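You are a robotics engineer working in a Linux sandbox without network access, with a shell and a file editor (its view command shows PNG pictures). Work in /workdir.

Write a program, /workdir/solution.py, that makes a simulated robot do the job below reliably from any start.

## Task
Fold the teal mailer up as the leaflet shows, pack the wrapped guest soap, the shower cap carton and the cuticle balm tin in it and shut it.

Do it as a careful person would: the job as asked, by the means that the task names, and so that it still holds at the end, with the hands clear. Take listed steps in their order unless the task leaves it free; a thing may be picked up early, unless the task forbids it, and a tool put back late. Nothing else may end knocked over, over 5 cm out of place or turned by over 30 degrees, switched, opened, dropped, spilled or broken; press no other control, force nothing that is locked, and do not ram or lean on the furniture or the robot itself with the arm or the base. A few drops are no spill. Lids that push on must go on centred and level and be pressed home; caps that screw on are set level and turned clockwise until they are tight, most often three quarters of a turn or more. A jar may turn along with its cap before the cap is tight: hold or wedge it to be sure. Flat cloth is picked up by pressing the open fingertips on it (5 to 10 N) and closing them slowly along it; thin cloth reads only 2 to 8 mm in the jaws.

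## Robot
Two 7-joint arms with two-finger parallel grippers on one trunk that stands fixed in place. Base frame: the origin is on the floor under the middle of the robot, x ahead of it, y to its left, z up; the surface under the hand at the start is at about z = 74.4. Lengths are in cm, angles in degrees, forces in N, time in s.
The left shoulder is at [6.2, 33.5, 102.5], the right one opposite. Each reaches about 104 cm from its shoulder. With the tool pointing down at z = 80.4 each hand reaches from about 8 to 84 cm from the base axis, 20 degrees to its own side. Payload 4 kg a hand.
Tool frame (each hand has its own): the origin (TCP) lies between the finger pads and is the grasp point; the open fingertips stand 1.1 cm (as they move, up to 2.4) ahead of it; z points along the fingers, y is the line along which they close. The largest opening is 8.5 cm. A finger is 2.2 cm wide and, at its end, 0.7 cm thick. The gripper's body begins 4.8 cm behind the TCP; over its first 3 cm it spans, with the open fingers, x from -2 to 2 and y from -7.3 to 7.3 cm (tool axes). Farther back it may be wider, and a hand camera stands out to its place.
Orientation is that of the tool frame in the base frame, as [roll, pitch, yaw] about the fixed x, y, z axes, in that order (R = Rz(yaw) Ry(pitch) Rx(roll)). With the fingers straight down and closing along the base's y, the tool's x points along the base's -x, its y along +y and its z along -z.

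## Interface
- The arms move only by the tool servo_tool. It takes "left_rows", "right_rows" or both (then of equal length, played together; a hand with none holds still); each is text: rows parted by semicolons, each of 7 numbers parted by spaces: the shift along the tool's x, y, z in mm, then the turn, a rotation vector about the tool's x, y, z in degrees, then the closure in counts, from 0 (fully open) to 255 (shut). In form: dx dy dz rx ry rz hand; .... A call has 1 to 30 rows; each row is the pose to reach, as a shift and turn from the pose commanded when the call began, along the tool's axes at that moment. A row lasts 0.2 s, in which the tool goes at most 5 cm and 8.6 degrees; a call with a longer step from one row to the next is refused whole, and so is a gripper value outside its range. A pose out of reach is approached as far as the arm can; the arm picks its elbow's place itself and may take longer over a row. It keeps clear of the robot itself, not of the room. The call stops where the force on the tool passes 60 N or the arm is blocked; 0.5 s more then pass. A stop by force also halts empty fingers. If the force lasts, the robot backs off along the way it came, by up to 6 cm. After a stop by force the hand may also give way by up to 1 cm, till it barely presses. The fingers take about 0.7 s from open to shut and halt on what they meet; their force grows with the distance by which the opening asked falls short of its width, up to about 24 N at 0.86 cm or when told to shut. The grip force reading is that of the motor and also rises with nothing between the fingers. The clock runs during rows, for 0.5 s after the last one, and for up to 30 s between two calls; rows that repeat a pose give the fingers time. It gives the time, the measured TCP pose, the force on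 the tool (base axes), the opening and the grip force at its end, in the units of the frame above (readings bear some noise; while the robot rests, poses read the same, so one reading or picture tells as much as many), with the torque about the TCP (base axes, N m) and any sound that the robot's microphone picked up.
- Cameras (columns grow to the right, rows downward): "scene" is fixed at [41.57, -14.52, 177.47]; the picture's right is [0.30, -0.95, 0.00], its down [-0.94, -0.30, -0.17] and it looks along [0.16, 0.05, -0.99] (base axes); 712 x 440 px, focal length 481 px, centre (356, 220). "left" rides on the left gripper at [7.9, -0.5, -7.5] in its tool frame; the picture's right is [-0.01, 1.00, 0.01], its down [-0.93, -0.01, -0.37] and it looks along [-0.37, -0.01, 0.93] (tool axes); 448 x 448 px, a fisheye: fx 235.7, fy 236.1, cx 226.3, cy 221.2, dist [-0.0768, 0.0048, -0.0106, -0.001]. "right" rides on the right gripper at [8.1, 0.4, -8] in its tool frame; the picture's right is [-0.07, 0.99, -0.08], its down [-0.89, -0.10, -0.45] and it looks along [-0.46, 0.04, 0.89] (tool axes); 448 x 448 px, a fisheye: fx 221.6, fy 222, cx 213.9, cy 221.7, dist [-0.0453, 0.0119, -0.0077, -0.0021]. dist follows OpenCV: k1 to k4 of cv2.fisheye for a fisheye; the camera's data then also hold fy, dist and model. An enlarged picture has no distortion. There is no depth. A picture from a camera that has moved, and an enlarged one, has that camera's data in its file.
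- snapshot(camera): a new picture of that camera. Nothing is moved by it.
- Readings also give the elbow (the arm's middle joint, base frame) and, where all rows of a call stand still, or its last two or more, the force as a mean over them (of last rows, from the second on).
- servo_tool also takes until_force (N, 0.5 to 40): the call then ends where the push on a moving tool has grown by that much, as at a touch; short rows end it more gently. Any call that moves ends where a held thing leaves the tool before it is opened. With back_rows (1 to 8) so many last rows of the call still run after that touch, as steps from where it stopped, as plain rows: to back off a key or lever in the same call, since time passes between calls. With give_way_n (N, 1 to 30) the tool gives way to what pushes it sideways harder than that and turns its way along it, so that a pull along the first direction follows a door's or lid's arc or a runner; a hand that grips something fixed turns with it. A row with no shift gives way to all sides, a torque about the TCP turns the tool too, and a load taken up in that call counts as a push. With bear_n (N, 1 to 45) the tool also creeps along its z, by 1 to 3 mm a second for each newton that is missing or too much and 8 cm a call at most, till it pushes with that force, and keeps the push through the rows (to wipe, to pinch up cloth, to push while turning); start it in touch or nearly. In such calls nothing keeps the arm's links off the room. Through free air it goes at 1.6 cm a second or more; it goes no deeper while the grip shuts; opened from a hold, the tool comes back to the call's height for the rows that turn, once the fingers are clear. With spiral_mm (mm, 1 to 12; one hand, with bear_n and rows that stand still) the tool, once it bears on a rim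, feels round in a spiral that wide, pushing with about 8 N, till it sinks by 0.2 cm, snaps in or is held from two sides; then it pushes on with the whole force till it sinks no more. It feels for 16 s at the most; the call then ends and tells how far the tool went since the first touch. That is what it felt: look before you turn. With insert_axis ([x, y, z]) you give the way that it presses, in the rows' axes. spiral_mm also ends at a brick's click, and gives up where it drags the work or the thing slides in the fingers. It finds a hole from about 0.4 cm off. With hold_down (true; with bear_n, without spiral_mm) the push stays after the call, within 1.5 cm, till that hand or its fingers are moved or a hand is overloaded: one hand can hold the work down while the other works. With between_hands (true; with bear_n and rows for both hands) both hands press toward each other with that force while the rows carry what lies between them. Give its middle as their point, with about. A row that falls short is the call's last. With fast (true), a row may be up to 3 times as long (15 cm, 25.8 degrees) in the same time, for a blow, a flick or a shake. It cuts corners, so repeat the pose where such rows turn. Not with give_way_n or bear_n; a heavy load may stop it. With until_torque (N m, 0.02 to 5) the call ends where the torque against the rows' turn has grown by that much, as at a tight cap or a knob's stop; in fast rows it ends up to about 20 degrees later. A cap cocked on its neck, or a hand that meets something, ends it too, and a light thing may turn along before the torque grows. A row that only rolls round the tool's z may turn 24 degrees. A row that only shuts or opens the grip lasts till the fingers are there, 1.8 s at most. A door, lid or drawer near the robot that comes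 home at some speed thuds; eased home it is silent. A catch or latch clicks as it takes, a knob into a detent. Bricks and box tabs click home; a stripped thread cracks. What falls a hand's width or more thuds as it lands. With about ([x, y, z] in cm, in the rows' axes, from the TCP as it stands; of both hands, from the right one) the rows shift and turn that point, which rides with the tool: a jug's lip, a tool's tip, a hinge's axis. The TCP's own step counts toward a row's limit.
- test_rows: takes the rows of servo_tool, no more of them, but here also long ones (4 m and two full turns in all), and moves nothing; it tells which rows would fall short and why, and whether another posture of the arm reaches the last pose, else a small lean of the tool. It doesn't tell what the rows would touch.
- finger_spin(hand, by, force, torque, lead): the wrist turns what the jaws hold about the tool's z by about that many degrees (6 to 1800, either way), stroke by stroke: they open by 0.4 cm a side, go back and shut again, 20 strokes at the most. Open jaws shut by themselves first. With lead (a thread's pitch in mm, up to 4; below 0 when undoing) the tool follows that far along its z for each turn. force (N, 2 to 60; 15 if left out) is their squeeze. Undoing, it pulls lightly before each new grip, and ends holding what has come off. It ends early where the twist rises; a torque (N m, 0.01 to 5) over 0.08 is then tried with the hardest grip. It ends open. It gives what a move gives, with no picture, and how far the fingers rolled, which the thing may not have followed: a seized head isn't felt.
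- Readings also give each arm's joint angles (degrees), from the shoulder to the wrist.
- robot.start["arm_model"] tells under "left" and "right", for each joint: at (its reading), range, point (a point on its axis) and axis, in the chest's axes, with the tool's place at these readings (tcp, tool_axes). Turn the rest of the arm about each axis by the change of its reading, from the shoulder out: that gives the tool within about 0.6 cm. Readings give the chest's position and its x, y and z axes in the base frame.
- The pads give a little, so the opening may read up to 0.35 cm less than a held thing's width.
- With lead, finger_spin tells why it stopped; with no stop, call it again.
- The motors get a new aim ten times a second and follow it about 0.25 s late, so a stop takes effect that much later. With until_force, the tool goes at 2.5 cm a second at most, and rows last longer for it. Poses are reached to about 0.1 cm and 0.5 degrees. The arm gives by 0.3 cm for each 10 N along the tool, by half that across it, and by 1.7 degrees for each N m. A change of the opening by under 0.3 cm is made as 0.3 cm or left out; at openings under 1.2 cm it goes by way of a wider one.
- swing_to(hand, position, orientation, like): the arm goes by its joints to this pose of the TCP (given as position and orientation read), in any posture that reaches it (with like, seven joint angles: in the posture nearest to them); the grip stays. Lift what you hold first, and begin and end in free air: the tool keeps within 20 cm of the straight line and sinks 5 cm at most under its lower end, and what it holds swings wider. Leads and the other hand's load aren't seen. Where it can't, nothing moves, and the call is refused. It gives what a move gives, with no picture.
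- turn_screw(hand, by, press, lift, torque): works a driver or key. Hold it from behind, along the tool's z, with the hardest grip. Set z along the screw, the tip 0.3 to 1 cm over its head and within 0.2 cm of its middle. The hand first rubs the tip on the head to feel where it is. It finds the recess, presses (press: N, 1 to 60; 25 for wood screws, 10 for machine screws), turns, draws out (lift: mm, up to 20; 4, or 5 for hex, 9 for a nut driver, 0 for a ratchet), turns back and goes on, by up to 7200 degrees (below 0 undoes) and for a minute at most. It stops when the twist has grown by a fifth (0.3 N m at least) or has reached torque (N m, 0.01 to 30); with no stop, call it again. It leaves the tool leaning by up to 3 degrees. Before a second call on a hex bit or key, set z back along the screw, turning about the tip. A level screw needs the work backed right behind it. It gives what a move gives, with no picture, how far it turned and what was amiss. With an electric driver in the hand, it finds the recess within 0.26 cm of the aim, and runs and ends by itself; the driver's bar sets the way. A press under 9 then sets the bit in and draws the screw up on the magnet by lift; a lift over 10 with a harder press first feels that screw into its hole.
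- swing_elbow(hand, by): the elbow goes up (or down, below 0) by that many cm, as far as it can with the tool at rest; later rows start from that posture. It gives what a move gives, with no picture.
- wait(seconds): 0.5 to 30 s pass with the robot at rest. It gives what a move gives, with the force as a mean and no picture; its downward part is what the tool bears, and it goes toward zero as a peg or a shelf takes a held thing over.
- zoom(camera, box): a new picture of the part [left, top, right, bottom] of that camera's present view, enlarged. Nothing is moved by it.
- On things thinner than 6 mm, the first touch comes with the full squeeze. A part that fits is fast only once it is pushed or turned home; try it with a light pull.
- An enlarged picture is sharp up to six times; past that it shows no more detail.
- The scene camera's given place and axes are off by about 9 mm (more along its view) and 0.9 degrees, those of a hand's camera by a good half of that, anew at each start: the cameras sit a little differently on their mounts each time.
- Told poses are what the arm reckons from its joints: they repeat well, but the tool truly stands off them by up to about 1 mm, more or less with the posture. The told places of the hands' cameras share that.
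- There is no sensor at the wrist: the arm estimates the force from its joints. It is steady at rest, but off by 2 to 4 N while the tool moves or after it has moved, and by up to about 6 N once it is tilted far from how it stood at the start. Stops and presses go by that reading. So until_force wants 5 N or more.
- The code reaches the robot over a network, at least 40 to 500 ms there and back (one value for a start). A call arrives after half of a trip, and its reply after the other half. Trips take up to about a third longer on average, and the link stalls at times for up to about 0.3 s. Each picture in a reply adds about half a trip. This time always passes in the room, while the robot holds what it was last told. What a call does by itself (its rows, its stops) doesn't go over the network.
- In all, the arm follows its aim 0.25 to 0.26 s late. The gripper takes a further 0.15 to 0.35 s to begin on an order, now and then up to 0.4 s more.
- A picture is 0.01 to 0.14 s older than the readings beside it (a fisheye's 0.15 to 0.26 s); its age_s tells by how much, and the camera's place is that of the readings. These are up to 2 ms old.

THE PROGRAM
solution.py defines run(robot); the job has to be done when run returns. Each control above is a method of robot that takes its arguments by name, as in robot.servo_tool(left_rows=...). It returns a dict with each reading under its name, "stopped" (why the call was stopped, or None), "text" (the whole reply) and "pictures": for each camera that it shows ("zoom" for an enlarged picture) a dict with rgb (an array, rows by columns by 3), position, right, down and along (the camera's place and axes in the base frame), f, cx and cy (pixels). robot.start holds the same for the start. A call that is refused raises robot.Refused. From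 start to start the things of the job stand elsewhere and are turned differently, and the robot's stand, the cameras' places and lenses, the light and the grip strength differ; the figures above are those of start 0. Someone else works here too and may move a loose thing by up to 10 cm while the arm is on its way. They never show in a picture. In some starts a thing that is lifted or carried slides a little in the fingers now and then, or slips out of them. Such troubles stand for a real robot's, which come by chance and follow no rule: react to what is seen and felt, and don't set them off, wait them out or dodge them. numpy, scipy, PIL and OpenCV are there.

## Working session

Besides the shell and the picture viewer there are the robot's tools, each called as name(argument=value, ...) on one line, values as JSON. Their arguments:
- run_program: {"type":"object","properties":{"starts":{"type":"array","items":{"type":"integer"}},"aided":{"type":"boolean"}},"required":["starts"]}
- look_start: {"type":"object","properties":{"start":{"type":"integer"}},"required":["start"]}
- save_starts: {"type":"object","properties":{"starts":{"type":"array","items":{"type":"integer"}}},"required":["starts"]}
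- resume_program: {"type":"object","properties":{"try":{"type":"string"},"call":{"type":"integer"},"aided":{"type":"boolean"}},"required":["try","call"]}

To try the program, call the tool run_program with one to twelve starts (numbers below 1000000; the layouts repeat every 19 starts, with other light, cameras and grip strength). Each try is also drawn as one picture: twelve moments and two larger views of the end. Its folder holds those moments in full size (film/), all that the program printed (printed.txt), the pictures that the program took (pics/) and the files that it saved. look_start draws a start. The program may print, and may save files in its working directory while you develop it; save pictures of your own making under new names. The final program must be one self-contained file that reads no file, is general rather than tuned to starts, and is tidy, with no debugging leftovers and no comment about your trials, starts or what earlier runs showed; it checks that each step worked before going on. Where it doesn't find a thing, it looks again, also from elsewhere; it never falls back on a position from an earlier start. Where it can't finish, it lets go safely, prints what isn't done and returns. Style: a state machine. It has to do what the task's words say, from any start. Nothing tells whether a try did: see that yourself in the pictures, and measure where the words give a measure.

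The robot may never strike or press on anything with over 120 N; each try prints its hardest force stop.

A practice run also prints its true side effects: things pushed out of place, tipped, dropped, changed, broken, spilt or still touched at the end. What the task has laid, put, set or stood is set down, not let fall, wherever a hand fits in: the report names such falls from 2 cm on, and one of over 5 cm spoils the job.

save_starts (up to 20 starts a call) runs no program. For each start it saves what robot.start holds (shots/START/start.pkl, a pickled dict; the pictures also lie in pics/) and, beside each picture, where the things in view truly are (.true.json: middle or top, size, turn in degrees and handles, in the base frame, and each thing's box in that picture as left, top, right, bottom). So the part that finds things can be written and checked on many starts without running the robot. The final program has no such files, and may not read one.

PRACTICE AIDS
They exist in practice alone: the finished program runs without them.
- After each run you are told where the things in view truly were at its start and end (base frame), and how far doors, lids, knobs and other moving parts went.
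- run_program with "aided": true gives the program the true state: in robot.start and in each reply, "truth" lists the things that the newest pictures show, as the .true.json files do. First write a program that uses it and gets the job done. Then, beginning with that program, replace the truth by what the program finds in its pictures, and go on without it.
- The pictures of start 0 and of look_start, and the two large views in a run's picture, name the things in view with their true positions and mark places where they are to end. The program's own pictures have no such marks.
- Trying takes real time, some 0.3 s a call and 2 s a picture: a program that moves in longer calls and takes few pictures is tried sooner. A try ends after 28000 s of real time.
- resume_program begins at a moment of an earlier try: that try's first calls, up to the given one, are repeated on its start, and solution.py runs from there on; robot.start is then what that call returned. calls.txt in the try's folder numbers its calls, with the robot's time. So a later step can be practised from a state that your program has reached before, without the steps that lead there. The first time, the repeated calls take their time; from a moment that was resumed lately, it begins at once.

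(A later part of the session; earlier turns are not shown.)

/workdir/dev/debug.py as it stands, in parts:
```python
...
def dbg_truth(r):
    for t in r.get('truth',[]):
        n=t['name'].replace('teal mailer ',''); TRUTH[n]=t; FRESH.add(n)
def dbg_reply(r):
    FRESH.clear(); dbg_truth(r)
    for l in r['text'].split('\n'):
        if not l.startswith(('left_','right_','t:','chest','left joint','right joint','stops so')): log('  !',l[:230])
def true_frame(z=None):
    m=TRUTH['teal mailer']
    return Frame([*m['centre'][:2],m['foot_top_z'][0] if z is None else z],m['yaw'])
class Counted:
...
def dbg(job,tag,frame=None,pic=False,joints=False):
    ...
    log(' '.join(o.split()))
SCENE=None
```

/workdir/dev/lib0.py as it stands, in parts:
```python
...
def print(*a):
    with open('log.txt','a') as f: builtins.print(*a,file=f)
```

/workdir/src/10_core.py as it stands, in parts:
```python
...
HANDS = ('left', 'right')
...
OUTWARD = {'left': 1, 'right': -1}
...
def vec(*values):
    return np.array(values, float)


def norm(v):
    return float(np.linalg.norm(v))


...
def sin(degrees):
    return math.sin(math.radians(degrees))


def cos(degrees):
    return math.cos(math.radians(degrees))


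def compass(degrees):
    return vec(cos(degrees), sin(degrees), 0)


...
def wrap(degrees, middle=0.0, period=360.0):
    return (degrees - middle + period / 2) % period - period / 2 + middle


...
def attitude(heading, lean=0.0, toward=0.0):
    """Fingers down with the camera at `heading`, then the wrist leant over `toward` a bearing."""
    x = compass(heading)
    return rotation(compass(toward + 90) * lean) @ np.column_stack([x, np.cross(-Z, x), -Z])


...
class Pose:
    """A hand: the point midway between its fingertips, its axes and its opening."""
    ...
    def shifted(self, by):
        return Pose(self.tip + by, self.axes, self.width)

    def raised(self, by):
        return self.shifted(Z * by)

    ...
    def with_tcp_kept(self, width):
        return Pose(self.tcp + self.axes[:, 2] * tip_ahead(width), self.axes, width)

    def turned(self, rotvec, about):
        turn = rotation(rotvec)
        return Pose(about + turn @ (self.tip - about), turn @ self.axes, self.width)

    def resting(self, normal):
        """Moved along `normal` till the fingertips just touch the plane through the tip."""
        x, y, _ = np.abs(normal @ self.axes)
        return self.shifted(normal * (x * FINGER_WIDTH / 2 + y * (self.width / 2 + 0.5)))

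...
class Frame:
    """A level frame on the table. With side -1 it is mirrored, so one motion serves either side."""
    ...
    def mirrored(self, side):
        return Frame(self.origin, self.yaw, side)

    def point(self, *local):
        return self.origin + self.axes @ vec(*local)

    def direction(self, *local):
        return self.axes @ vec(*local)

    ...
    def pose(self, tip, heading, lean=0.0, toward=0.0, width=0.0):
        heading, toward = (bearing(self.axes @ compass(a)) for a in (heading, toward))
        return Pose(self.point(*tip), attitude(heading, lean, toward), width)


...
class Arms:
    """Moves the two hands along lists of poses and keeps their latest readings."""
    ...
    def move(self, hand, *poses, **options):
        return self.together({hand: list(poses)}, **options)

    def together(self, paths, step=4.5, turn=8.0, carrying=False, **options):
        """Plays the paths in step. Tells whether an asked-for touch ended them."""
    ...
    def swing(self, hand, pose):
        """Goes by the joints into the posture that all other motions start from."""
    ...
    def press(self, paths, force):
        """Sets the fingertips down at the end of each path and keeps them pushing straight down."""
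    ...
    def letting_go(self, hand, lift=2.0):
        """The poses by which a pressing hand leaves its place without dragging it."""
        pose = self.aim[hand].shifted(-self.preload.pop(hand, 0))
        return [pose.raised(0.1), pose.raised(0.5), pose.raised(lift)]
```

```bash
cd /workdir && dev/L
```

```text
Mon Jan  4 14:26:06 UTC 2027
press #6 t=18 |l[-7.8 10.6 0.1] F[-1 -3 8] w0.0[ 8 62 -34 64 34 63 35] |r[ 7.7 -2.3 0.2] F[ 1 -1 9] w0.0[ 31 46 -5 92 6 42 -56] |M[-0. 0.1 0.1] 0 0
slid #7 t=23 |l[-7. 10.6 0.1] F[ 3 4 13] w0.0[ 32 39 -8 110 11 31 -66] |r[ 7.8 -2.7 0.2] F[ 0 -3 8] w0.0[ 13 53 -29 84 31 51 26] |M[0.3 1. 0.1] -19 0
press #12 t=29 |l[-7.6 -3.3 0. ] F[ 0 -2 7] w0.0[ 13 47 -23 97 26 42 -10] |r[12.6 -4. 0.2] F[ 0 -1 9] w0.0[ 21 43 -15 101 17 37 -25] |M[ 6.4 -4.8 0.1] 76 0
slid #13 t=33 |l[-1.6 13.8 0.1] F[2 1 8] w0.0[ 25 38 -16 117 22 28 -38] |r[ 2.4 -5.7 0.2] F[2 1 8] w0.0[ 21 40 -18 113 23 31 -16] |M[0.9 0.2 0.1] -5 0
  ! right hand out of reach, approached as far as the arm can: row 6 (row 6: joint 4 at its end (1 is at the shoulder); short by 0.9 cm and 4.0 degrees)
```

```bash
cd /workdir && cat >> dev/debug.py <<'E'
class Dummy: pass
def begin(robot,T=74.8):
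    global SCENE
    j=Dummy(); j.robot=Counted(robot); j.arms=Arms(j.robot); dbg_truth(robot.start)
    if 'scene' not in robot.start.get('pictures',{}):
        r=j.robot.snapshot(camera='scene'); SCENE=r['pictures']['scene']; dbg_truth(r); j.robot.start=dict(robot.start,pictures={})
    for h in HANDS:
        if j.arms.aim[h].width<.5: j.arms.aim[h]=j.arms.aim[h].with_tcp_kept(0)
    j.box=true_frame(T); return j,j.arms,j.box,T
def arc(F,hinge,out,radius,angles,*att):
    hinge,out=vec(*hinge),vec(*out)
    return [F.pose(hinge+radius*(out*cos(a)+Z*sin(a)),*att).resting(F.direction(*(out*sin(a)-Z*cos(a)))) for a in angles]
E
cat > dev/e1.py <<'E'
def slide(j,F,G):
    A=j.arms; d=wrap(G.yaw-F.yaw)*1.15; c=F.point(0,4,.2)
    spots={h:Pose(c+compass(90-d/2)*10*OUTWARD[h],attitude(-30*OUTWARD[h]-d/2)) for h in HANDS}
    A.press({h:[spots[h]] for h in HANDS},9)
    A.together({h:[spots[h].turned(Z*d*f,c).shifted((G.point(0,4,.2)-c)*f*1.08+A.aim[h].tip-spots[h].tip) for f in np.linspace(0,1,8)[1:]] for h in HANDS},step=2.5,turn=8); dbg(j,'slid',G,joints=True)
    A.together({h:A.letting_go(h,3) for h in HANDS})
def run(robot):
    j,A,F,T=begin(robot)
    for h in HANDS: A.swing(h,Pose((45,30*OUTWARD[h],T+25),attitude(-60*OUTWARD[h])))
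    bk,fr='left','right'
    slide(j,F,Frame((34.2+9,2,T),-47))
    F=j.box=true_frame(T).mirrored(-1)
    att=(45,52,-135)
    P=lambda u,v,z:F.pose((u,v,z),*att)
    A.move(fr,P(4,-15,6))
    A.press({bk:[F.pose((1,3,.2),-90,40,70,7).resting(Z)]},22); dbg(j,'hold',joints=True,pic=True)
    A.move(fr,P(4,-14,-2.2),P(7,-10.5,-2.2)); dbg(j,'under',joints=True)
    A.move(fr,*arc(F,(7,-5.6,.1),-Y,4.6,(0,15,30,45,60,75),*att),step=1); dbg(j,'75',joints=True)
    A.move(fr,*arc(F,(7,-5.6,.1),-Y,4.6,(60,45),*att),P(4,-13,3)); dbg(j,'free')
    att=(65,50,-115)
    A.move(fr,F.pose((2.5,-13,2),*att),F.pose((2.5,-11,1.5),*att))
    prev=45
    for top in (140,155,165,175,182):
        A.move(fr,*arc(F,(2.5,-5.6,.2),-Y,4.3,list(range(prev,top,15))+[top],*att),step=1.3); dbg(j,'top%d'%top)
        A.move(fr,*arc(F,(2.5,-5.6,.2),-Y,4.3,range(top,50,-20),*att)); dbg(j,'free'); prev=70
    A.reading=j.robot.wait(seconds=10); dbg_reply(A.reading); dbg(j,'free',pic=True)
E
dev/B e1.py
```

```text
(no output)
```

run_program(starts=[17], aided=true)

```text
start 17: the program crashed; ended at 25 s after 10 calls; force stops 0; side effects: none; picture: runs/021_start17/film.png
truly, at the start (base frame, cm): teal mailer middle [51.9, 2.8, 74.9], turned -97.0 degrees; wrapped guest soap middle [64.2, -23.4, 75.7], turned -145.0 degrees; teal mailer inside top [52.3, 2.8, 75.0], turned -97.0 degrees; shower cap carton middle [40.5, -25.9, 75.7], turned -27.0 degrees; cuticle balm tin middle [47.4, 33.3, 75.6], turned -134.0 degrees; teal mailer right inner wall middle [49.7, -15.8, 74.9], turned to 0.0 degrees (shut 90.0, open 0.0); teal mailer right wall top middle [50.1, -12.7, 74.9], turned to 0.0 degrees (shut 90.0, open 0.0); teal mailer right outer wall middle [50.4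, -9.6, 74.9], turned to -0.0 degrees (shut 90.0, open 0.0); teal mailer left front ear middle [45.1, 15.5, 74.9], turned to -0.0 degrees (shut 90.0, open 0.0); teal mailer right back ear middle [58.8, -9.9, 74.9], turned to 0.0 degrees (shut 90.0, open 0.0); teal mailer right front ear middle [42.3, -7.9, 74.9], turned to -0.0 degrees (shut 90.0, open 0.0); teal mailer left outer wall middle [53.4, 15.2, 74.9], turned to -0.0 degrees (shut 90.0, open 0.0); teal mailer left wall top middle [53.8, 18.3, 74.9], turned to 0.0 degrees (shut 90.0, open 0.0); teal mailer front wall middle [43.5, 3.8, 74.9], turned to 0.0 degrees (shut 90.0, open 0.0); teal mailer left inner wall middle [54.2, 21.4, 74.9], turned to 0.0 degrees (shut 90.0, open 0.0); teal mailer right lid wing middle [67.6, -10.1, 74.9], turned to 0.0 degrees (shut 90.0, open 0.0)
truly, at the end (base frame, cm): teal mailer middle [44.4, 3.0, 74.9], turned -54.0 degrees; wrapped guest soap middle [64.2, -23.4, 75.7], turned -145.0 degrees; teal mailer inside top [44.7, 3.2, 75.0], turned -54.0 degrees; shower cap carton middle [40.5, -25.9, 75.7], turned -27.0 degrees; cuticle balm tin middle [47.4, 33.3, 75.6], turned -134.0 degrees; teal mailer left outer wall middle [37.0, 13.0, 74.9], turned to -0.0 degrees (shut 90.0, open 0.0); teal mailer left back ear middle [44.1, 17.4, 74.9], turned to 0.0 degrees (shut 90.0, open 0.0); teal mailer left wall top middle [35.1, 15.6, 74.9], turned to 0.2 degrees (shut 90.0, open 0.0); teal mailer front wall middle [37.6, -2.0, 74.9], turned to 0.0 degrees (shut 90.0, open 0.0); teal mailer left inner wall middle [33.3, 18.0, 74.9], turned to 0.0 degrees (shut 90.0, open 0.0); teal mailer left front ear middle [30.7, 7.5, 74.9], turned to 0.0 degrees (shut 90.0, open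 0.0); teal mailer back wall middle [51.3, 8.0, 74.9], turned to -0.0 degrees (shut 90.0, open 0.0); teal mailer left lid wing middle [51.7, 21.9, 74.9], turned to 0.0 degrees (shut 90.0, open 0.0); teal mailer right front ear middle [44.7, -11.5, 74.9], turned to 0.0 degrees (shut 90.0, open 0.0); teal mailer lid middle [58.0, 13.0, 74.9], turned to 0.0 degrees (shut 90.0, open 0.0); teal mailer right outer wall middle [51.8, -7.1, 74.9], turned to 0.0 degrees (shut 90.0, open 0.0)
truly, parts that move: teal mailer right inner wall turns from 90 (shut) to 0 (open) degrees: 0 at the start, 0 to 0 on the way, 0 at the end; teal mailer right wall top turns from 90 (shut) to 0 (open) degrees: 0 at the start, 0 to 0 on the way, 0 at the end; teal mailer right outer wall turns from 90 (shut) to 0 (open) degrees: -0 at the start, -0 to -0 on the way, 0 at the end; teal mailer left front ear turns from 90 (shut) to 0 (open) degrees: -0 at the start, -0 to -0 on the way, 0 at the end; teal mailer right back ear turns from 90 (shut) to 0 (open) degrees: 0 at the start, 0 to 0 on the way, 0 at the end; teal mailer right front ear turns from 90 (shut) to 0 (open) degrees: -0 at the start, -0 to -0 on the way, 0 at the end; teal mailer left outer wall turns from 90 (shut) to 0 (open) degrees: -0 at the start, -0 to -0 on the way, -0 at the end; teal mailer left wall top turns from 90 (shut) to 0 (open) degrees: 0 at the start, 0 to 0.2 on the way, 0.2 at the end
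Traceback (most recent call last):
  File "solution.py", line 313, in run
    A.move(fr,P(4,-15,6))
    ~~~~~~^^^^^^^^^^^^^^^
  File "solution.py", line 172, in move
    return self.together({hand: list(poses)}, **options)
           ~~~~~~~~~~~~~^^^^^^^^^^^^^^^^^^^^^^^^^^^^^^^^
  File "solution.py", line 199, in together
    raise Setback('a pose is out of reach')
<run_path>.Setback: a pose is out of reach
```

```bash
cd /workdir && dev/L
```

```text
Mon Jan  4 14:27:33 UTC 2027
slid #8 t=22 |l[-10.2 6.4 0.1] F[ 2 4 11] w0.0[ 20 38 -12 116 18 28 -44] |r[9.2 0.9 0.2] F[ 2 -3 10] w0.0[ 22 50 -20 88 22 46 8] |M[0.2 1.6 0.1] -7 0
  ! right hand out of reach, approached as far as the arm can: row 8 (row 8: joint 4 at its end (1 is at the shoulder); short by 2.6 cm and 7.0 degrees)
```

```bash
cd /workdir && cat > dev/mock.py <<'E'
"""Rough offline replica built from my own measurements: hinged blank, floating grippers, IK check."""
import mujoco, numpy as np, pickle, math, cv2, json
from scipy.spatial.transform import Rotation as Rot
from scipy.spatial import ConvexHull
def ahead(w): return math.sqrt(5.75**2-(w/2-.57)**2)-3.3
def rect(a,b,c,d): return [(a,c),(b,c),(b,d),(a,d)]
PAN={'base':(None,None,None,rect(-9.58,9.58,-5.6,5.6),0),
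 'front wall':('base',(0,-5.6),(-1,0),rect(-9.33,9.33,-11.4,-5.6),18.7),
 'back wall':('base',(0,5.6),(1,0),rect(-9.33,9.33,5.6,11.39),18.7),
 'lid':('back wall',(0,11.39),(1,0),rect(-8.75,8.75,11.39,22.36),17.5),
 'tuck flap':('lid',(0,22.36),(1,0),[(-8.3,22.36),(8.3,22.36),(8.3,25.5),(7.7,26.9),(6.3,27.5),(-6.3,27.5),(-7.7,26.9),(-8.3,25.5)],16.6)}
for n,s in (('right',1),('left',-1)):
    m=lambda P,t=1:[(s*a,t*b) for a,b in P]
    ear=[(9.33,5.85),(14.3,5.85),(14.7,6.25),(14.7,9.7),(12.1,11.05),(9.33,11.2)]
    PAN[n+' front ear']=('front wall',(s*9.33,0),(0,-s),m(ear,-1),5.35); PAN[n+' back ear']=('back wall',(s*9.33,0),(0,-s),m(ear),5.35)
    PAN[n+' outer wall']=('base',(s*9.58,0),(0,-s),m(rect(9.58,15.38,-5.6,5.6)),11.2)
    PAN[n+' wall top']=(n+' outer wall',(s*15.38,0),(0,-s),m(rect(15.38,15.87,-5.3,5.3)),10.6)
    PAN[n+' inner wall']=(n+' wall top',(s*15.87,0),(0,-s),m([(15.87,-5.3),(21.5,-5),(21.5,5),(15.87,5.3)]),10.6)
    PAN[n+' lid wing']=('lid',(s*8.75,0),(0,-s),m([(8.75,11.68),(9.7,11.84),(10.5,12.2),(11.25,12.76),(12.2,13.76),(13.75,16.1),(13.8,20.05),(8.75,21.85)]),10.2)
EDGES={0:(36,-7),1:(31,-14),2:(41,9),3:(29,-.5),4:(37,4),5:(40,-4),6:(39,0),7:(40,-14),8:(26.3,-13.4),9:(35,12),10:(36,-14),11:(33,8),12:(34,-7),13:(35,8),14:(31,-1),15:(39,-11),16:(35,-14),17:(34.2,-2.2),18:(42.5,4)}
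class Refused(Exception): pass
class Arm:
    def __init__(s,m,c):
        s.q0=np.radians(m['at']); s.q=s.q0.copy(); s.lim=np.radians(m['range']); s.P=np.array(m['point'])+c; s.A=np.array(m['axis']); s.t=np.array(m['tcp'])+c; s.R=Rot.from_matrix(np.array(m['tool_axes']).T).as_matrix()
    def fk(s,q):
        R=np.eye(3); t=np.zeros(3); P=[];A=[]
        for i in range(7):
            P.append(R@s.P[i]+t); A.append(R@s.A[i]); Ri=cv2.Rodrigues(s.A[i]*(q[i]-s.q0[i]))[0]; t=t+R@(s.P[i]-Ri@s.P[i]); R=R@Ri
        return R@s.t+t,R@s.R,np.array(P),np.array(A)
    def ik(s,p,R,n=12):
        mid=s.lim.mean(1); half=(s.lim[:,1]-s.lim[:,0])/2
        for i in range(n):
            t,Q,P,A=s.fk(s.q); e=np.r_[(p-t)/30,cv2.Rodrigues(R@Q.T)[0].ravel()]; J=np.vstack([np.cross(A,t-P).T/30,A.T])
            Ji=J.T@np.linalg.inv(J@J.T+1e-4*np.eye(6)); x=(s.q-mid)/half
            d=Ji@e-((np.eye(7)-Ji@J)@((x+3*x**7)/half))*(.08 if i<n-3 else 0)
            s.q=np.clip(s.q+d*min(1,.3/max(abs(d).max(),1e-9)),*s.lim.T)
        t,Q,s.pts,_=s.fk(s.q); return np.linalg.norm(p-t)+30*np.linalg.norm(cv2.Rodrigues(R@Q.T)[0])
class Mock:
    Refused=Refused
    def __init__(s,layout=17,k=1.,frac=.55,mu=1.,muc=.4,box=None,sets={},items=True,physics=True,quiet=False):
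        st=pickle.load(open(f'/workdir/shots/{layout}/start.pkl','rb')); s.st=st; s.frac=frac; s.quiet=quiet
        th={t['name']:t for c in('left','right','scene') for t in json.load(open(f'/workdir/shots/{layout}/pics/000_{c}.true.json'))['things']}
        M=th['teal mailer']; s.T=T=M['foot_top_z'][0]; s.edge=ex,ea=EDGES[layout]; bx,by,byaw=box or (*M['centre'][:2],M['yaw'])
        f=lambda *a:' '.join('%.5f'%(v/100) for v in a)
        def body(n):
            par,h,ax,P,L=PAN[n]
            j='<freejoint name="box"/>' if par is None else f'<joint name="{n}" pos="{f(*h,0)}" axis="{ax[0]} {ax[1]} 0" stiffness="{k*.0095*L}" damping="{3e-4*L}" armature="2e-5"/>'
            return f'<body name="{n}" '+(f'pos="{f(bx,by,T+.1)}" euler="0 0 {byaw}"' if par is None else '')+f'>{j}<geom name="{n}" type="mesh" mesh="{n}" density="230" friction="{muc}" rgba=".1 .6 .6 1"/>'+''.join(body(c) for c in PAN if PAN[c][0]==n)+'</body>'
        X='<mujoco><option timestep="0.001" integrator="implicitfast" cone="elliptic" impratio="10"><flag midphase="disable"/></option><default><geom solref=".003 1" solimp=".98 .999 .0005"/></default><asset>'
        for n,v in PAN.items(): X+=f'<mesh name="{n}" vertex="'+' '.join(f(a,b,z) for a,b in v[3] for z in(-.09,.09))+'"/>'
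        c,sn=math.cos(math.radians(ea)),math.sin(math.radians(ea))
        X+=f'</asset><worldbody><geom name="table" type="box" size=".35 .8 .015" pos="{f(ex+35*c,35*sn,T-1.5)}" euler="0 0 {ea}" friction=".4" rgba=".7 .7 .5 1"/>'+body('base')
        s.items={}
        for n in ('wrapped guest soap','shower cap carton','cuticle balm tin') if items else ():
            t=s.items[n]=th[n]; X+=f'<body name="{n}" pos="{f(*t["centre"])}" euler="0 0 {t["yaw"]}"><freejoint/><geom name="{n}" type="box" size="{f(*np.array(t["size"])/2)}" mass=".03" friction=".4" rgba=".9 .5 .7 1"/></body>'
        E=A=''
        for h in 'lr':
            X+=f'<body name="m{h}" mocap="true" pos="0 0 2"/><body name="{h}" pos="0 0 2" gravcomp="1"><freejoint name="{h}"/><inertial pos="0 0 0" mass="1" diaginertia=".02 .02 .02"/>'
            ct='contype="2" conaffinity="5"' if h=='l' else 'contype="4" conaffinity="3"'
            G=lambda n,ty,sz,p,e='0 0 0',fr=.6:f'<geom name="{h}.{n}" type="{ty}" size="{f(*sz)}" pos="{f(*p)}" euler="{e}" {ct} friction="{fr}" rgba=".35 .35 .35 1"/>'
            X+=G('palm','box',(1.6,3.8,2),(0,0,-6.9))+G('body','cylinder',(3.75,2.3),(0,0,-10.8))+G('wrist','cylinder',(4.4,10),(0,0,-23))+G('cam','box',(1.4,1.4,1.4),(8.7,0,-9),'0 -25 0')+G('stalk','box',(2.3,.6,.4),(5.7,0,-10.5),'0 -25 0')+G('module','box',(2.3,4.6,1.4),(6.2,0,-14.5))+G('plug','box',(1.3,1.8,2.3),(-5,0,-10.2))
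            for i,sg in enumerate((1,-1)):
                X+=G(f'link{i}','box',(1.95,.6,2.6),(0,sg*5,-5),'10 0 0')+G(f'inlink{i}','box',(1.95,.6,3.2),(0,sg*2,-5),'10 0 0')
                X+=f'<body name="{h}f{i}" gravcomp="1"><inertial pos="0 0 0" mass=".05" diaginertia="1e-5 1e-5 1e-5"/><joint name="{h}y{i}" type="slide" axis="0 {sg} 0" damping="60" armature=".3"/><joint name="{h}z{i}" type="slide" axis="0 0 1" damping="200" armature=".3"/>'+G(f'pad{i}','box',(1.1,.32,1.9),(0,sg*.32,-1.9),fr=mu)+G(f'knee{i}','box',(1.35,1.55,.55),(0,sg*1.7,-4.7),f'{-20*sg} 0 0')+'</body>'
                A+=f'<position joint="{h}y{i}" kp="5600" forcerange="-24 24"/><position joint="{h}z{i}" kp="50000"/>'
            X+='</body>'; E+=f'<weld body1="m{h}" body2="{h}" solref="-880 -60" solimp=".5 .5 .1"/><joint joint1="{h}y0" joint2="{h}y1" solref=".003 1"/>'
        s.m=m=mujoco.MjModel.from_xml_string(X+f'</worldbody><equality>{E}</equality><actuator>{A}</actuator></mujoco>'); s.d=d=mujoco.MjData(m)
        s.names=[n for n in PAN if n!='base']; s.adr=np.array([m.joint(n).qposadr[0] for n in s.names]); s.latched=set()
        for n,v in sets.items():
            for a,nn in zip(s.adr,s.names):
                if n in nn and (n!='lid' or nn==n): m.qpos_spring[a]=d.qpos[a]=math.radians(v)
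        s.arm={h:Arm(st['arm_model'][h],np.array(st['chest position'])) for h in('left','right')}
        s.cmd={h:[np.array(st[h+'_position']),Rot.from_euler('xyz',st[h+'_orientation'],degrees=True),8.5] for h in s.arm}; s.w={h:8.5 for h in s.arm}
        s.seen={}; s.warn={}; s.sound=''; s.frames=[]
        for h in s.arm: s.place(h)
        s.play({},.3); s.seen={}; s.start=s.reply(); s.start.update(pictures=st['pictures'],arm_model=st['arm_model']); s.start['chest position']=st['chest position']
    def place(s,h):
        p,R,w=s.cmd[h]; s.d.joint(h[0]).qpos[:]=np.r_[p/100,np.roll(R.as_quat(),1)]
        for i in (0,1): s.d.joint(f'{h[0]}y{i}').qpos[0]=s.w[h]/200; s.d.joint(f'{h[0]}z{i}').qpos[0]=ahead(s.w[h])/100
    def force(s,h): return (s.d.body(h[0]).xpos-s.d.mocap_pos[int(h=='right')])*1650
    def play(s,to,dur,until=None):
        m,d=s.m,s.d; n=max(1,round(dur/.01)); fr={h:list(v) for h,v in s.cmd.items()}; f6=np.zeros(6)
        Q={h:np.roll((fr[h][1]*Rot.from_rotvec(np.outer(np.arange(1,n+1)/n,(fr[h][1].inv()*to.get(h,fr[h])[1]).as_rotvec()))).as_quat(),1,1) for h in fr}
        for k in range(n):
            for i,h in enumerate(s.arm):
                b=to.get(h,fr[h]); d.mocap_pos[i]=(fr[h][0]+(b[0]-fr[h][0])*(k+1)/n)/100; d.mocap_quat[i]=Q[h][k]
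                s.w[h]+=min(.12,max(-.12,b[2]-s.w[h])); w=min(8.5,max(0,d.joint(h[0]+'y0').qpos[0]*200)); a=ahead(w)
                d.ctrl[4*i:4*i+4]=[(s.w[h] if s.w[h]>.01 or w<.08 else -.8)/200,a/100]*2
                for g,p,q in (('link',(w/2+2.6,a-5),(5.5+1.1*w/8.5,-6.3-2.6*w/8.5)),('inlink',(w/2+.65,a-4.3),(1.3,-7.5))):
                    for ii,sg in enumerate((1,-1)):
                        G=m.geom(f'{h[0]}.{g}{ii}'); t=-sg*math.atan2(p[0]-q[0],p[1]-q[1])/2; G.pos[:]=0,sg*(p[0]+q[0])/200,(p[1]+q[1])/200; G.quat[:]=math.cos(t),math.sin(t),0,0
            mujoco.mj_step(m,d,10)
            m.qpos_spring[s.adr]=np.maximum(m.qpos_spring[s.adr],s.frac*(d.qpos[s.adr]-.21))
            for sd in('left','right'):
                J=[d.joint(f'{sd} {x}') for x in('outer wall','wall top','inner wall')]; q=np.degrees([x.qpos[0] for x in J])
                if sd not in s.latched and q[0]>85 and q.sum()>267:
                    s.latched.add(sd); s.sound+='\nsound: a click'
                    for x in J: jj=m.joint(x.name); jj.stiffness[0]=3; m.dof_damping[jj.dofadr[0]]=.05; m.qpos_spring[jj.qposadr[0]]=math.pi/2
            s.F={'l':np.zeros(3),'r':np.zeros(3)}
            if k%4==3 or k==n-1:
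                tot={}
                for ci,c in enumerate(d.contact):
                    a,b=m.geom(c.geom1).name,m.geom(c.geom2).name
                    if a[1]!='.' and b[1]!='.' and 'table' in (a,b): continue
                    mujoco.mj_contactForce(m,d,ci,f6); key=tuple(sorted((a,b),key=lambda x:(x[1]!='.',x))); tot[key]=tot.get(key,0)+f6[0]
                    for x,sg in((a,-1),(b,1)):
                        if x[1]=='.': s.F[x[0]]+=sg*f6[:3]@c.frame.reshape(3,3)
                for key,v in tot.items(): s.seen[key]=max(s.seen.get(key,0),v)
                if until and any(np.linalg.norm(s.F[h[0]]-s.F0[h[0]])>until for h in to):
                    for i,h in enumerate(s.arm): s.cmd[h]=[d.body(h[0]).xpos*100,Rot.from_quat(np.roll(d.body(h[0]).xquat,-1)),s.cmd[h][2]]
                    return True
        s.cmd.update({h:list(v) for h,v in to.items()})
    def reach(s,h,p,R):
        a=s.arm[h]; e=a.ik(p,R.as_matrix()); mg=np.degrees(np.minimum(a.q-a.lim[:,0],a.lim[:,1]-a.q))
        def W(k,v): s.warn[h[0]+':'+k]=max(s.warn.get(h[0]+':'+k,-999),round(float(v),1))
        if e>.3: W('SHORT',e)
        for i in np.where(mg<[4,4,4,3,4,4,10])[0]: W('j%d'%(i+1),abs(math.degrees(a.q[i])))
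        for x in np.linspace(p,a.pts[5],5):
            if x[0]<21 and abs(x[1])<43 and 80<x[2]<95: W('beam',21-x[0])
        ex,ea=s.edge
        for x in list(np.linspace(p,a.pts[5],4)):
            v=(x[0]-ex)*math.cos(math.radians(ea))+x[1]*math.sin(math.radians(ea))+4.5-42-.25*(x[2]-s.T)
            if v>0 and x[2]<s.T+35 and x[0]>68: W('leaflet?',v)
    def reply(s,stopped=None):
        d=s.d; r={'t':d.time,'stopped':stopped,'text':'t: 0'+s.sound,'pictures':{}}; s.sound=''
        for h in s.arm:
            b=d.body(h[0]); r.update({h+'_position':list(b.xpos*100),h+'_orientation':list(Rot.from_quat(np.roll(b.xquat,-1)).as_euler('xyz',degrees=True)),h+'_ft_force':list(s.F[h[0]]),h+'_gripper_width':d.joint(h[0]+'y0').qpos[0]*200,h+'_joint angles':list(np.degrees(s.arm[h].q)),h+'_wrist_torque':[0,0,0],h+'_elbow':list(s.arm[h].fk(s.arm[h].q)[2][3])})
        def T(n,b,**k):
            R=d.body(b).xmat.reshape(3,3); return dict(name=n,centre=list(d.body(b).xpos*100),yaw=math.degrees(math.atan2(R[1,0],R[0,0])),tilt=round(math.degrees(math.acos(min(1,R[2,2])))),foot_top_z=[s.T,s.T+.2],**k)
        r['truth']=[T('teal mailer','base')]+[T(n,n,size=t['size']) for n,t in s.items.items()]+[dict(name='teal mailer '+n,now=math.degrees(d.qpos[a])) for n,a in zip(s.names,s.adr)]
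        return r
    def servo_tool(s,left_rows=None,right_rows=None,until_force=None):
        rows={h:np.array([x.split() for x in t.split(';')],float) for h,t in(('left',left_rows),('right',right_rows)) if t}; c={h:list(v) for h,v in s.cmd.items()}; s.F0=s.F
        for i in range(len(next(iter(rows.values())))):
            to={h:(c[h][0]+c[h][1].apply(r[i,:3]/10),c[h][1]*Rot.from_rotvec(r[i,3:6],degrees=True),8.5*(1-r[i,6]/255)) for h,r in rows.items()}
            L=max(np.linalg.norm(to[h][0]-s.cmd[h][0]) for h in to)
            if L>5 or max((to[h][1].inv()*s.cmd[h][1]).magnitude() for h in to)>.1501 or any(not 0<=r[i,6]<=255 for r in rows.values()): raise Refused('row')
            for h in to: s.reach(h,*to[h][:2])
            if s.play(to,max(.2,L/2.5) if until_force else .2,until_force): s.play({},.5); return s.reply('stopped in row %d: touch'%(i+1))
        s.play({},.6); return s.reply()
    def swing_to(s,hand,position,orientation,like):
        s.cmd[hand][:2]=np.array(position),Rot.from_euler('xyz',orientation,degrees=True); a=s.arm[hand]; a.q=np.radians(like); a.ik(s.cmd[hand][0],s.cmd[hand][1].as_matrix(),40); s.place(hand); s.play({},.2); return s.reply()
    def wait(s,seconds): s.play({},min(seconds,1)); return s.reply()
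    def zoom(s,**k): s.frames.append(s.views()); return s.reply()
    def report(s):
        sh=lambda n:n if n[1]=='.' else ''.join(x[0] for x in n.split()) if ' ' in n else n
        o=' '.join('%s/%s:%.0f'%(sh(a),sh(b),v) for (a,b),v in sorted(s.seen.items()) if v>(.3 if a[1]=='.' else 1.5))+(' WARN %s'%s.warn if s.warn else ''); s.seen={}; s.warn={}; return o
    def views(s):
        m,d=s.m,s.d; B=d.body('base'); R0=B.xmat.reshape(3,3); yaw=math.atan2(R0[1,0],R0[0,0]); faces=[]
        for g in range(1,m.ngeom):
            z=m.geom_size[g]
            if m.geom_type[g]==7: i=m.geom_dataid[g]; V=m.mesh_vert[m.mesh_vertadr[i]:][:m.mesh_vertnum[i]]
            elif m.geom_type[g]==6: V=np.array([(a,b,c) for a in(-1,1) for b in(-1,1) for c in(-1,1)])*z
            else: V=np.array([(z[0]*math.cos(a),z[0]*math.sin(a),c*z[1]) for a in np.arange(10)*.628 for c in(-1,1)])
            V=(V@d.geom_xmat[g].reshape(3,3).T+d.geom_xpos[g]-B.xpos)*100-(0,0,7); H=ConvexHull(V); faces+=[(V[t],e,m.geom_rgba[g,2::-1]) for t,e in zip(H.simplices,H.equations)]
        out=[]; yy,xx=np.mgrid[:260,:340]; xx=(xx-170)/7; yy=(130-yy)/7
        for az,el in((-1.1,.55),(0,.02)):
            a=az+yaw; w=np.array([math.cos(a)*math.cos(el),math.sin(a)*math.cos(el),math.sin(el)]); r=np.array([-math.sin(a),math.cos(a),0]); u=np.cross(w,r); im=np.full((260,340,3),235,np.uint8); zb=np.full((260,340),-1e9)
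            for V,e,c in faces:
                if e[:3]@w<1e-3: continue
                k=np.zeros((260,340),np.uint8); cv2.fillConvexPoly(k,np.int32(np.c_[170+7*V@r,130-7*V@u]),1); k=k>0
                z=np.clip(-(e[3]+xx[k]*(e[:3]@r)+yy[k]*(e[:3]@u))/(e[:3]@w),(V@w).min(),(V@w).max()); ok=z>zb[k]; k[k]=ok; zb[k]=z[ok]; im[k]=c*255*(.8+.45*(e[:3]@(.6*u+.6*r+.5*w)))
            out.append(im)
        return np.hstack(out)
E
cat > dev/M <<'E'
#!/usr/bin/env python3
"""M exp.py [kwargs for Mock] : builds the experiment and runs it on the offline replica"""
import sys,glob,os,traceback; os.environ['OMP_NUM_THREADS']=os.environ['OPENBLAS_NUM_THREADS']='1'; sys.path.insert(0,'/workdir/dev')
import mock,numpy as np,cv2
src=''.join(open(f).read() for f in sorted(glob.glob('/workdir/src/*.py'))+['/workdir/dev/debug.py','/workdir/dev/'+sys.argv[1]])
fn='/tmp/built%d.py'%os.getpid(); open(fn,'w').write(src); G={}; exec(compile(src,fn,'exec'),G)
r=eval('mock.Mock(%s)'%(sys.argv[2] if len(sys.argv)>2 else '')); G['MOCK']=r
def log(*a):
    t=' '.join(map(str,a)); c='' if t.startswith('  !') else r.report()
    if r.quiet==2:
        if 'WARN' in c: print(t.split('#')[0],c[c.index('WARN'):])
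    else: print((t.split('#')[0]+t[t.index('|M'):] if r.quiet and '|M' in t else t)+('  >> '+c if c else ''))
G['log']=log
try: G['run'](r)
except Exception: traceback.print_exc(limit=-3); print(r.report()); r.zoom()
if r.frames:
    f=r.frames[-12:]; f+=[f[0]*0]*(len(f)%2); cv2.imwrite('/workdir/dev/v.png',np.vstack([np.hstack(f[i:i+2]) for i in range(0,len(f),2)]))
E
chmod +x dev/M; sed -i 's/^SCENE=None/SCENE=MOCK=None/; s/    j.box=true_frame(T); return/    if MOCK: T=MOCK.T\n    j.box=true_frame(T); return/' dev/debug.py
sed -i 's/Frame((34.2+9,2,T),-47)/Frame((34.2+9,6,T),-44)/; s/att=(45,52,-135)/att=(45,58,-133)/; s/P(4,-15,6)/P(2,-14,3)/' dev/e1.py; time dev/M e1.py
```

```text
slid #6 t=9 |l[-10.4 6.7 0.2] F[4 3 8] w0.0[ 26 36 3 121 -5 24 -19] |r[8.8 1.1 0.2] F[ 2 -2 9] w0.0[ 31 51 -11 82 12 48 15] |M[-0.3 -0.1 0.1] 6 0  >> l.pad0/bw:9 l.pad0/lbe:10 l.pad1/bw:7 l.pad1/lbe:10 r.pad0/base:8 r.pad0/row:7 r.pad1/base:9
hold #12 t=19 |l[1. 3. 1.4] F[-2 0 20] w6.9[-28 68 -55 106 19 33 105] |r[ 2. -14. 3.] F[0 0 0] w0.0[-37 78 -56 133 32 -2 74] |M[ 0. -0. 0.1] -0 0  >> l.pad0/base:21 l.pad0/lbe:3 l.pad1/lbe:4 r.pad0/base:3 r.pad0/row:1 r.pad1/base:4
under #13 t=20 |l[1. 3. 1.4] F[-1 0 20] w6.9[-28 68 -55 106 19 33 105] |r[ 6.4 -11. -1.3] F[ -9 -11 20] w0.0[-20 81 -45 132 41 -20 65] |M[ 0. -0. 0.1] -0 0 fw=7  >> l.pad0/base:24 r.link0/table:116 r.pad0/fw:2 r.plug/table:79
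75 #14 t=23 |l[1. 3. 1.5] F[-1 0 21] w6.9[-28 68 -55 106 19 33 105] |r[ 7. -7.8 4.1] F[ 0 -2 -3] w0.0[-16 67 -46 132 57 -20 36] |M[ 0.1 -0. 0.3] -1 2 bw=2 fw=72  >> l.pad0/base:22 r.link0/table:29 r.pad0/fw:3 r.plug/table:5
free #15 t=24 |l[1. 3. 1.4] F[ 0 0 19] w6.9 |r[ 4. -13. 3.] F[0 0 0] w0.0 |M[ 0.1 -0.1 0.1] -1 0 fw=32  >> l.pad0/base:21 r.pad0/fw:3
top140 #17 t=29 |l[1. 3. 1.4] F[ 0 1 19] w6.9 |r[ 2.5 -2.9 3.4] F[-1 -8 1] w0.0 |M[ 0.1 -0. 0.1] -0 0 fw=135  >> l.pad0/base:23 r.pad0/fw:6 WARN {'r:j4': 145.0, 'r:SHORT': 4.7}
free #18 t=30 |l[1. 3. 1.4] F[ 0 1 19] w6.9 |r[ 2.5 -8.8 3.3] F[0 0 0] w0.0 |M[ 0.1 -0. 0.1] -0 0 fw=68  >> l.pad0/base:21 r.pad0/fw:6 WARN {'r:j4': 142.1}
top155 #19 t=33 |l[1.1 3. 1.4] F[ 0 1 19] w7.0 |r[ 2.5 -2.4 2.9] F[ 0 -8 7] w0.0 |M[0.1 0. 0.1] -0 0 fw=146 lfe=-6 rfe=-6  >> base/lfe:24 base/rfe:24 l.pad0/base:21 lfe/low:3 r.pad0/fw:11 rfe/row:3
free #20 t=35 |l[1.1 3. 1.4] F[ 0 1 20] w7.0 |r[ 2.5 -9. 3. ] F[0 0 0] w0.0 |M[0.1 0. 0.1] -0 0 fw=74  >> base/lfe:23 base/rfe:23 l.pad0/base:20 lfe/low:2 r.pad0/fw:10 rfe/row:2 WARN {'r:j4': 142.5}
top165 #21 t=38 |l[1.1 3. 1.4] F[ 0 1 19] w7.0 |r[ 2.5 -2.2 2.7] F[ 0 -11 15] w0.0 |M[0.1 0.1 0.1] -0 0 fw=149 lfe=-14 rfe=-14  >> base/lfe:78 base/rfe:78 l.pad0/base:20 lfe/low:4 r.pad0/fw:19 rfe/row:4
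free #22 t=40 |l[1.1 3. 1.4] F[ 0 0 19] w7.0 |r[ 2.5 -8.4 3.6] F[0 0 0] w0.0 |M[0.1 0.1 0.1] -0 0 fw=75  >> base/lfe:75 base/rfe:75 l.pad0/base:21 r.pad0/fw:18
top175 #23 t=43 |l[1.1 3. 1.4] F[ 0 1 19] w7.0 |r[ 2.5 -2. 2.2] F[ 0 -11 16] w0.0 |M[0.1 0.2 0.1] -0 0 fw=159 lfe=-65 rfe=-65  >> base/lfe:137 base/rfe:138 l.pad0/base:21 lfe/low:4 r.pad0/fw:29 rfe/row:4
free #24 t=45 |l[1.1 3. 1.4] F[ 0 0 20] w7.0 |r[ 2.5 -9. 3. ] F[0 0 0] w0.0 |M[0.1 0.2 0.1] -0 0 fw=81  >> base/lfe:76 base/rfe:76 l.pad0/base:20 r.pad0/fw:19 WARN {'r:j4': 142.5}
top182 #25 t=48 |l[1.1 3. 1.4] F[ 0 0 18] w7.0 |r[ 2.5 -1.7 1.9] F[ 0 -10 18] w0.0 |M[0.1 0.2 0.1] -0 0 fw=165 lfe=-83 rfe=-83  >> base/lfe:166 base/rfe:166 l.pad0/base:20 lfe/low:4 r.pad0/fw:32 rfe/row:4
free #26 t=50 |l[1.1 3. 1.4] F[ 0 0 19] w7.0 |r[ 2.5 -8.6 3.5] F[0 0 0] w0.0 |M[0.2 0.2 0.1] -0 0 fw=84  >> base/lfe:86 base/rfe:86 l.pad0/base:21 r.pad0/fw:20
free #28 t=51 |l[1.1 3. 1.4] F[ 0 0 20] w7.0 |r[ 2.5 -8.6 3.5] F[0 0 0] w0.0 |M[0.2 0.2 0.1] -0 0 fw=84  >> l.pad0/base:20
real	0m8.324s
user	0m8.175s
sys	0m0.056s
```

```bash
cd /workdir && cat >> dev/debug.py <<'E'
def slide0(j,F,G):
    A=j.arms; d=wrap(G.yaw-F.yaw)*(1.0 if MOCK else 1.22); c=F.point(0,4,.2)
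    spots={h:Pose(c+compass(90-d/2)*10*OUTWARD[h],attitude(-30*OUTWARD[h]-d/2)) for h in HANDS}
    A.press({h:[spots[h]] for h in HANDS},9)
    A.together({h:[spots[h].turned(Z*d*f,c).shifted((G.point(0,4,.2)-c)*f+A.aim[h].tip-spots[h].tip) for f in np.linspace(0,1,8)[1:]] for h in HANDS},step=2.5,turn=8); dbg(j,'slid',G)
    A.together({h:A.letting_go(h,3) for h in HANDS})
E
cat > dev/e1.py <<'E'
def pad(F,p,toward,heading,lean,w):
    P=F.pose(p,heading,lean,toward,w); y=P.axes[:,1]*np.sign(P.axes[2,1]); return P.shifted(y*w/2)
def run(robot):
    j,A,F,T=begin(robot)
    for h in HANDS: A.swing(h,Pose((45,30*OUTWARD[h],T+25),attitude(-60*OUTWARD[h])))
    bk,fr='left','right'
    slide0(j,F,Frame((50,0,T),0))
    F=j.box=true_frame(T).mirrored(-1)
    P=lambda r,a,lean=4,w=6,dz=0:pad(F,(2.5,-5.6-r*cos(a),r*sin(a)+dz),-90,180,lean,w)
    A.move(fr,P(6.5,0,dz=3))
    A.press({bk:[F.pose((1.5,3.8,.2),-90,42,90,7).resting(Z)]},28); dbg(j,'hold',joints=True)
    for k,(f,dz) in enumerate(((4,-.05),(6,-.05),(8,-.05),(6,-.15),(6,.03),(6,-.05))):
        F=j.box=true_frame(T).mirrored(-1)
        A.move(fr,P(6.5,0,dz=1.5),P(6.4,0,dz=.5),P(6.4,0,dz=.4)); f0=A.force(fr)
        r=5.2; A.move(fr,P(6.3,0,dz=dz),P(6.3,0,dz=dz),P(r,0,dz=dz),step=.4)
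        for _ in range(3):
            got=-(A.force(fr)-f0)@F.axes[:,1]
            if abs(got-f)<1: break
            r-=(f-got)/18; A.move(fr,P(r,0,dz=dz))
        dbg(j,'in f%s dz%s r%.2f'%(f,dz,r))
        A.move(fr,P(r,4),P(r,8),P(r-.05,12)); dbg(j,'12')
    A.move(fr,*[P(r-a/150,a) for a in (18,24,30)]); dbg(j,'30')
    A.move(fr,P(r-.4,40),P(4.4,50,8,5),P(4.3,65,15,4),P(4.3,80,22,2)); dbg(j,'80')
    prev=90
    for top in (140,155,165,180):
        A.move(fr,*[P(4.3,a,40,0).resting(F.direction(0,-sin(a),-cos(a))).raised(.2) for a in list(range(prev,top,15))+[top]],step=1.3); dbg(j,'top%d'%top)
        A.move(fr,*[P(4.3,a,40,0).resting(F.direction(0,-sin(a),-cos(a))).raised(.2) for a in range(top,40,-20)]); dbg(j,'free'); prev=70
    A.reading=j.robot.wait(seconds=10); dbg_reply(A.reading); dbg(j,'free',pic=True)
E
dev/M e1.py quiet=1 | tail -14; dev/B e1.py
```

```text
12 |M[0. 0. 0.1] -0 0 fw=12  >> l.pad0/base:14 l.pad1/base:14 r.pad0/fw:8
in f6 dz-0.05 r5.36 |M[0. 0. 0.1] -0 0  >> l.pad0/base:15 l.pad1/base:15 r.pad0/fw:9 r.pad0/table:4
12 |M[0. 0. 0.1] -0 0 fw=12  >> l.pad0/base:14 l.pad1/base:14 r.pad0/fw:7
30 |M[0. 0. 0.1] -0 0 fw=29  >> l.pad0/base:15 l.pad1/base:15 r.pad0/fw:10
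80 |M[0. 0.1 0.1] -0 0 fw=76  >> l.pad0/base:15 l.pad1/base:15 r.pad0/fw:30
top140 |M[0. 0. 0.1] -0 0 fw=136  >> l.pad0/base:15 l.pad1/base:15 r.pad0/fw:29 r.pad1/fw:39
free |M[0. 0. 0.1] -0 0 fw=58  >> l.pad0/base:15 l.pad1/base:14 r.pad0/fw:39 r.pad1/fw:44
top155 |M[0. 0. 0.1] -0 0 fw=147 lfe=-7 rfe=-7  >> base/lfe:30 base/rfe:30 l.pad0/base:15 l.pad1/base:15 lfe/low:4 r.pad0/fw:10 r.pad1/fw:32 rfe/row:4
free |M[0. 0. 0.1] -0 0 fw=74  >> base/lfe:30 base/rfe:30 l.pad0/base:16 l.pad1/base:16 lfe/low:2 r.pad0/fw:10 r.pad1/fw:4 rfe/row:2
top165 |M[0. 0.1 0.1] -0 0 fw=150 lfe=-28 rfe=-28  >> base/lfe:93 base/rfe:93 l.pad0/base:16 l.pad1/base:17 lfe/low:5 r.pad0/fw:19 r.pad1/fw:4 rfe/row:5
free |M[0. 0.1 0.1] -0 0 fw=76  >> base/lfe:80 base/rfe:80 l.pad0/base:16 l.pad1/base:16 r.pad0/fw:17 r.pad1/fw:5
top180 |M[0. 0.1 0.1] -0 0 fw=165 lfe=-84 rfe=-84  >> base/lfe:168 base/rfe:168 l.pad0/base:16 l.pad1/base:16 lfe/low:4 r.pad0/fw:30 r.pad1/fw:4 rfe/row:4
free |M[0. 0.1 0.1] -0 0 fw=84  >> base/lfe:86 base/rfe:86 l.pad0/base:16 l.pad1/base:16 r.pad0/fw:18 r.pad1/fw:4
free |M[0. 0.1 0.1] -0 0 fw=84  >> l.pad0/base:15 l.pad1/base:15
```

run_program(starts=[17], aided=true)

```text
start 17: the program ran to its end; ended at 106 s after 60 calls; force stops 0; side effects: guest box is still touched; picture: runs/022_start17/film.png
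truly, at the start (base frame, cm): teal mailer middle [51.9, 2.8, 74.9], turned -97.0 degrees; wrapped guest soap middle [64.2, -23.4, 75.7], turned -145.0 degrees; teal mailer inside top [52.3, 2.8, 75.0], turned -97.0 degrees; shower cap carton middle [40.5, -25.9, 75.7], turned -27.0 degrees; cuticle balm tin middle [47.4, 33.3, 75.6], turned -134.0 degrees; teal mailer right inner wall middle [49.7, -15.8, 74.9], turned to 0.0 degrees (shut 90.0, open 0.0); teal mailer right wall top middle [50.1, -12.7, 74.9], turned to 0.0 degrees (shut 90.0, open 0.0); teal mailer right outer wall middle [50.4, -9.6, 74.9], turned to -0.0 degrees (shut 90.0, open 0.0); teal mailer left front ear middle [45.1, 15.5, 74.9], turned to -0.0 degrees (shut 90.0, open 0.0); teal mailer right back ear middle [58.8, -9.9, 74.9], turned to 0.0 degrees (shut 90.0, open 0.0); teal mailer right front ear middle [42.3, -7.9, 74.9], turned to -0.0 degrees (shut 90.0, open 0.0); teal mailer left outer wall middle [53.4, 15.2, 74.9], turned to -0.0 degrees (shut 90.0, open 0.0); teal mailer left wall top middle [53.8, 18.3, 74.9], turned to 0.0 degrees (shut 90.0, open 0.0); teal mailer front wall middle [43.5, 3.8, 74.9], turned to 0.0 degrees (shut 90.0, open 0.0); teal mailer left inner wall middle [54.2, 21.4, 74.9], turned to 0.0 degrees (shut 90.0, open 0.0); teal mailer right lid wing middle [67.6, -10.1, 74.9], turned to 0.0 degrees (shut 90.0, open 0.0)
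truly, at the end (base frame, cm): teal mailer middle [50.7, 0.4, 74.9], turned -8.0 degrees; wrapped guest soap middle [64.2, -23.4, 75.7], turned -145.0 degrees; teal mailer inside top [50.8, 0.8, 75.0], turned -8.0 degrees; shower cap carton middle [40.5, -25.9, 75.7], turned -27.0 degrees; cuticle balm tin middle [47.4, 33.3, 75.6], turned -134.0 degrees; teal mailer back wall middle [52.0, 8.9, 74.9], turned to 0.0 degrees (shut 90.0, open 0.0); teal mailer front wall middle [49.5, -7.9, 74.9], turned to -0.0 degrees (shut 90.0, open 0.0); teal mailer left front ear middle [37.8, -6.1, 74.9], turned to 0.1 degrees (shut 90.0, open 0.0); teal mailer left back ear middle [40.3, 10.4, 74.9], turned to 0.0 degrees (shut 90.0, open 0.0); teal mailer left outer wall middle [38.4, 2.3, 74.9], turned to 0.0 degrees (shut 90.0, open 0.0); teal mailer lid middle [53.2, 17.2, 74.9], turned to -0.0 degrees (shut 90.0, open 0.0); teal mailer right back ear middle [63.6, 7.0, 74.9], turned to 0.1 degrees (shut 90.0, open 0.0); teal mailer right outer wall middle [63.1, -1.4, 74.9], turned to 0.0 degrees (shut 90.0, open 0.0); teal mailer left wall top middle [35.3, 2.7, 74.9], turned to -0.0 degrees (shut 90.0, open 0.0); teal mailer right front ear middle [61.2, -9.5, 74.9], turned to 0.0 degrees (shut 90.0, open 0.0); teal mailer left lid wing middle [42.4, 18.9, 74.9], turned to 0.1 degrees (shut 90.0, open 0.0)
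truly, parts that move: teal mailer right inner wall turns from 90 (shut) to 0 (open) degrees: 0 at the start, 0 to 0 on the way, -0 at the end; teal mailer right wall top turns from 90 (shut) to 0 (open) degrees: 0 at the start, 0 to 0 on the way, -0 at the end; teal mailer right outer wall turns from 90 (shut) to 0 (open) degrees: -0 at the start, -0 to -0 on the way, 0 at the end; teal mailer left front ear turns from 90 (shut) to 0 (open) degrees: -0 at the start, -0 to 0.1 on the way, 0.1 at the end; teal mailer right back ear turns from 90 (shut) to 0 (open) degrees: 0 at the start, 0 to 0.1 on the way, 0.1 at the end; teal mailer right front ear turns from 90 (shut) to 0 (open) degrees: -0 at the start, -0 to -0 on the way, 0 at the end; teal mailer left outer wall turns from 90 (shut) to 0 (open) degrees: -0 at the start, -0 to -0 on the way, 0 at the end; teal mailer left wall top turns from 90 (shut) to 0 (open) degrees: 0 at the start, 0 to 0 on the way, -0 at the end
```

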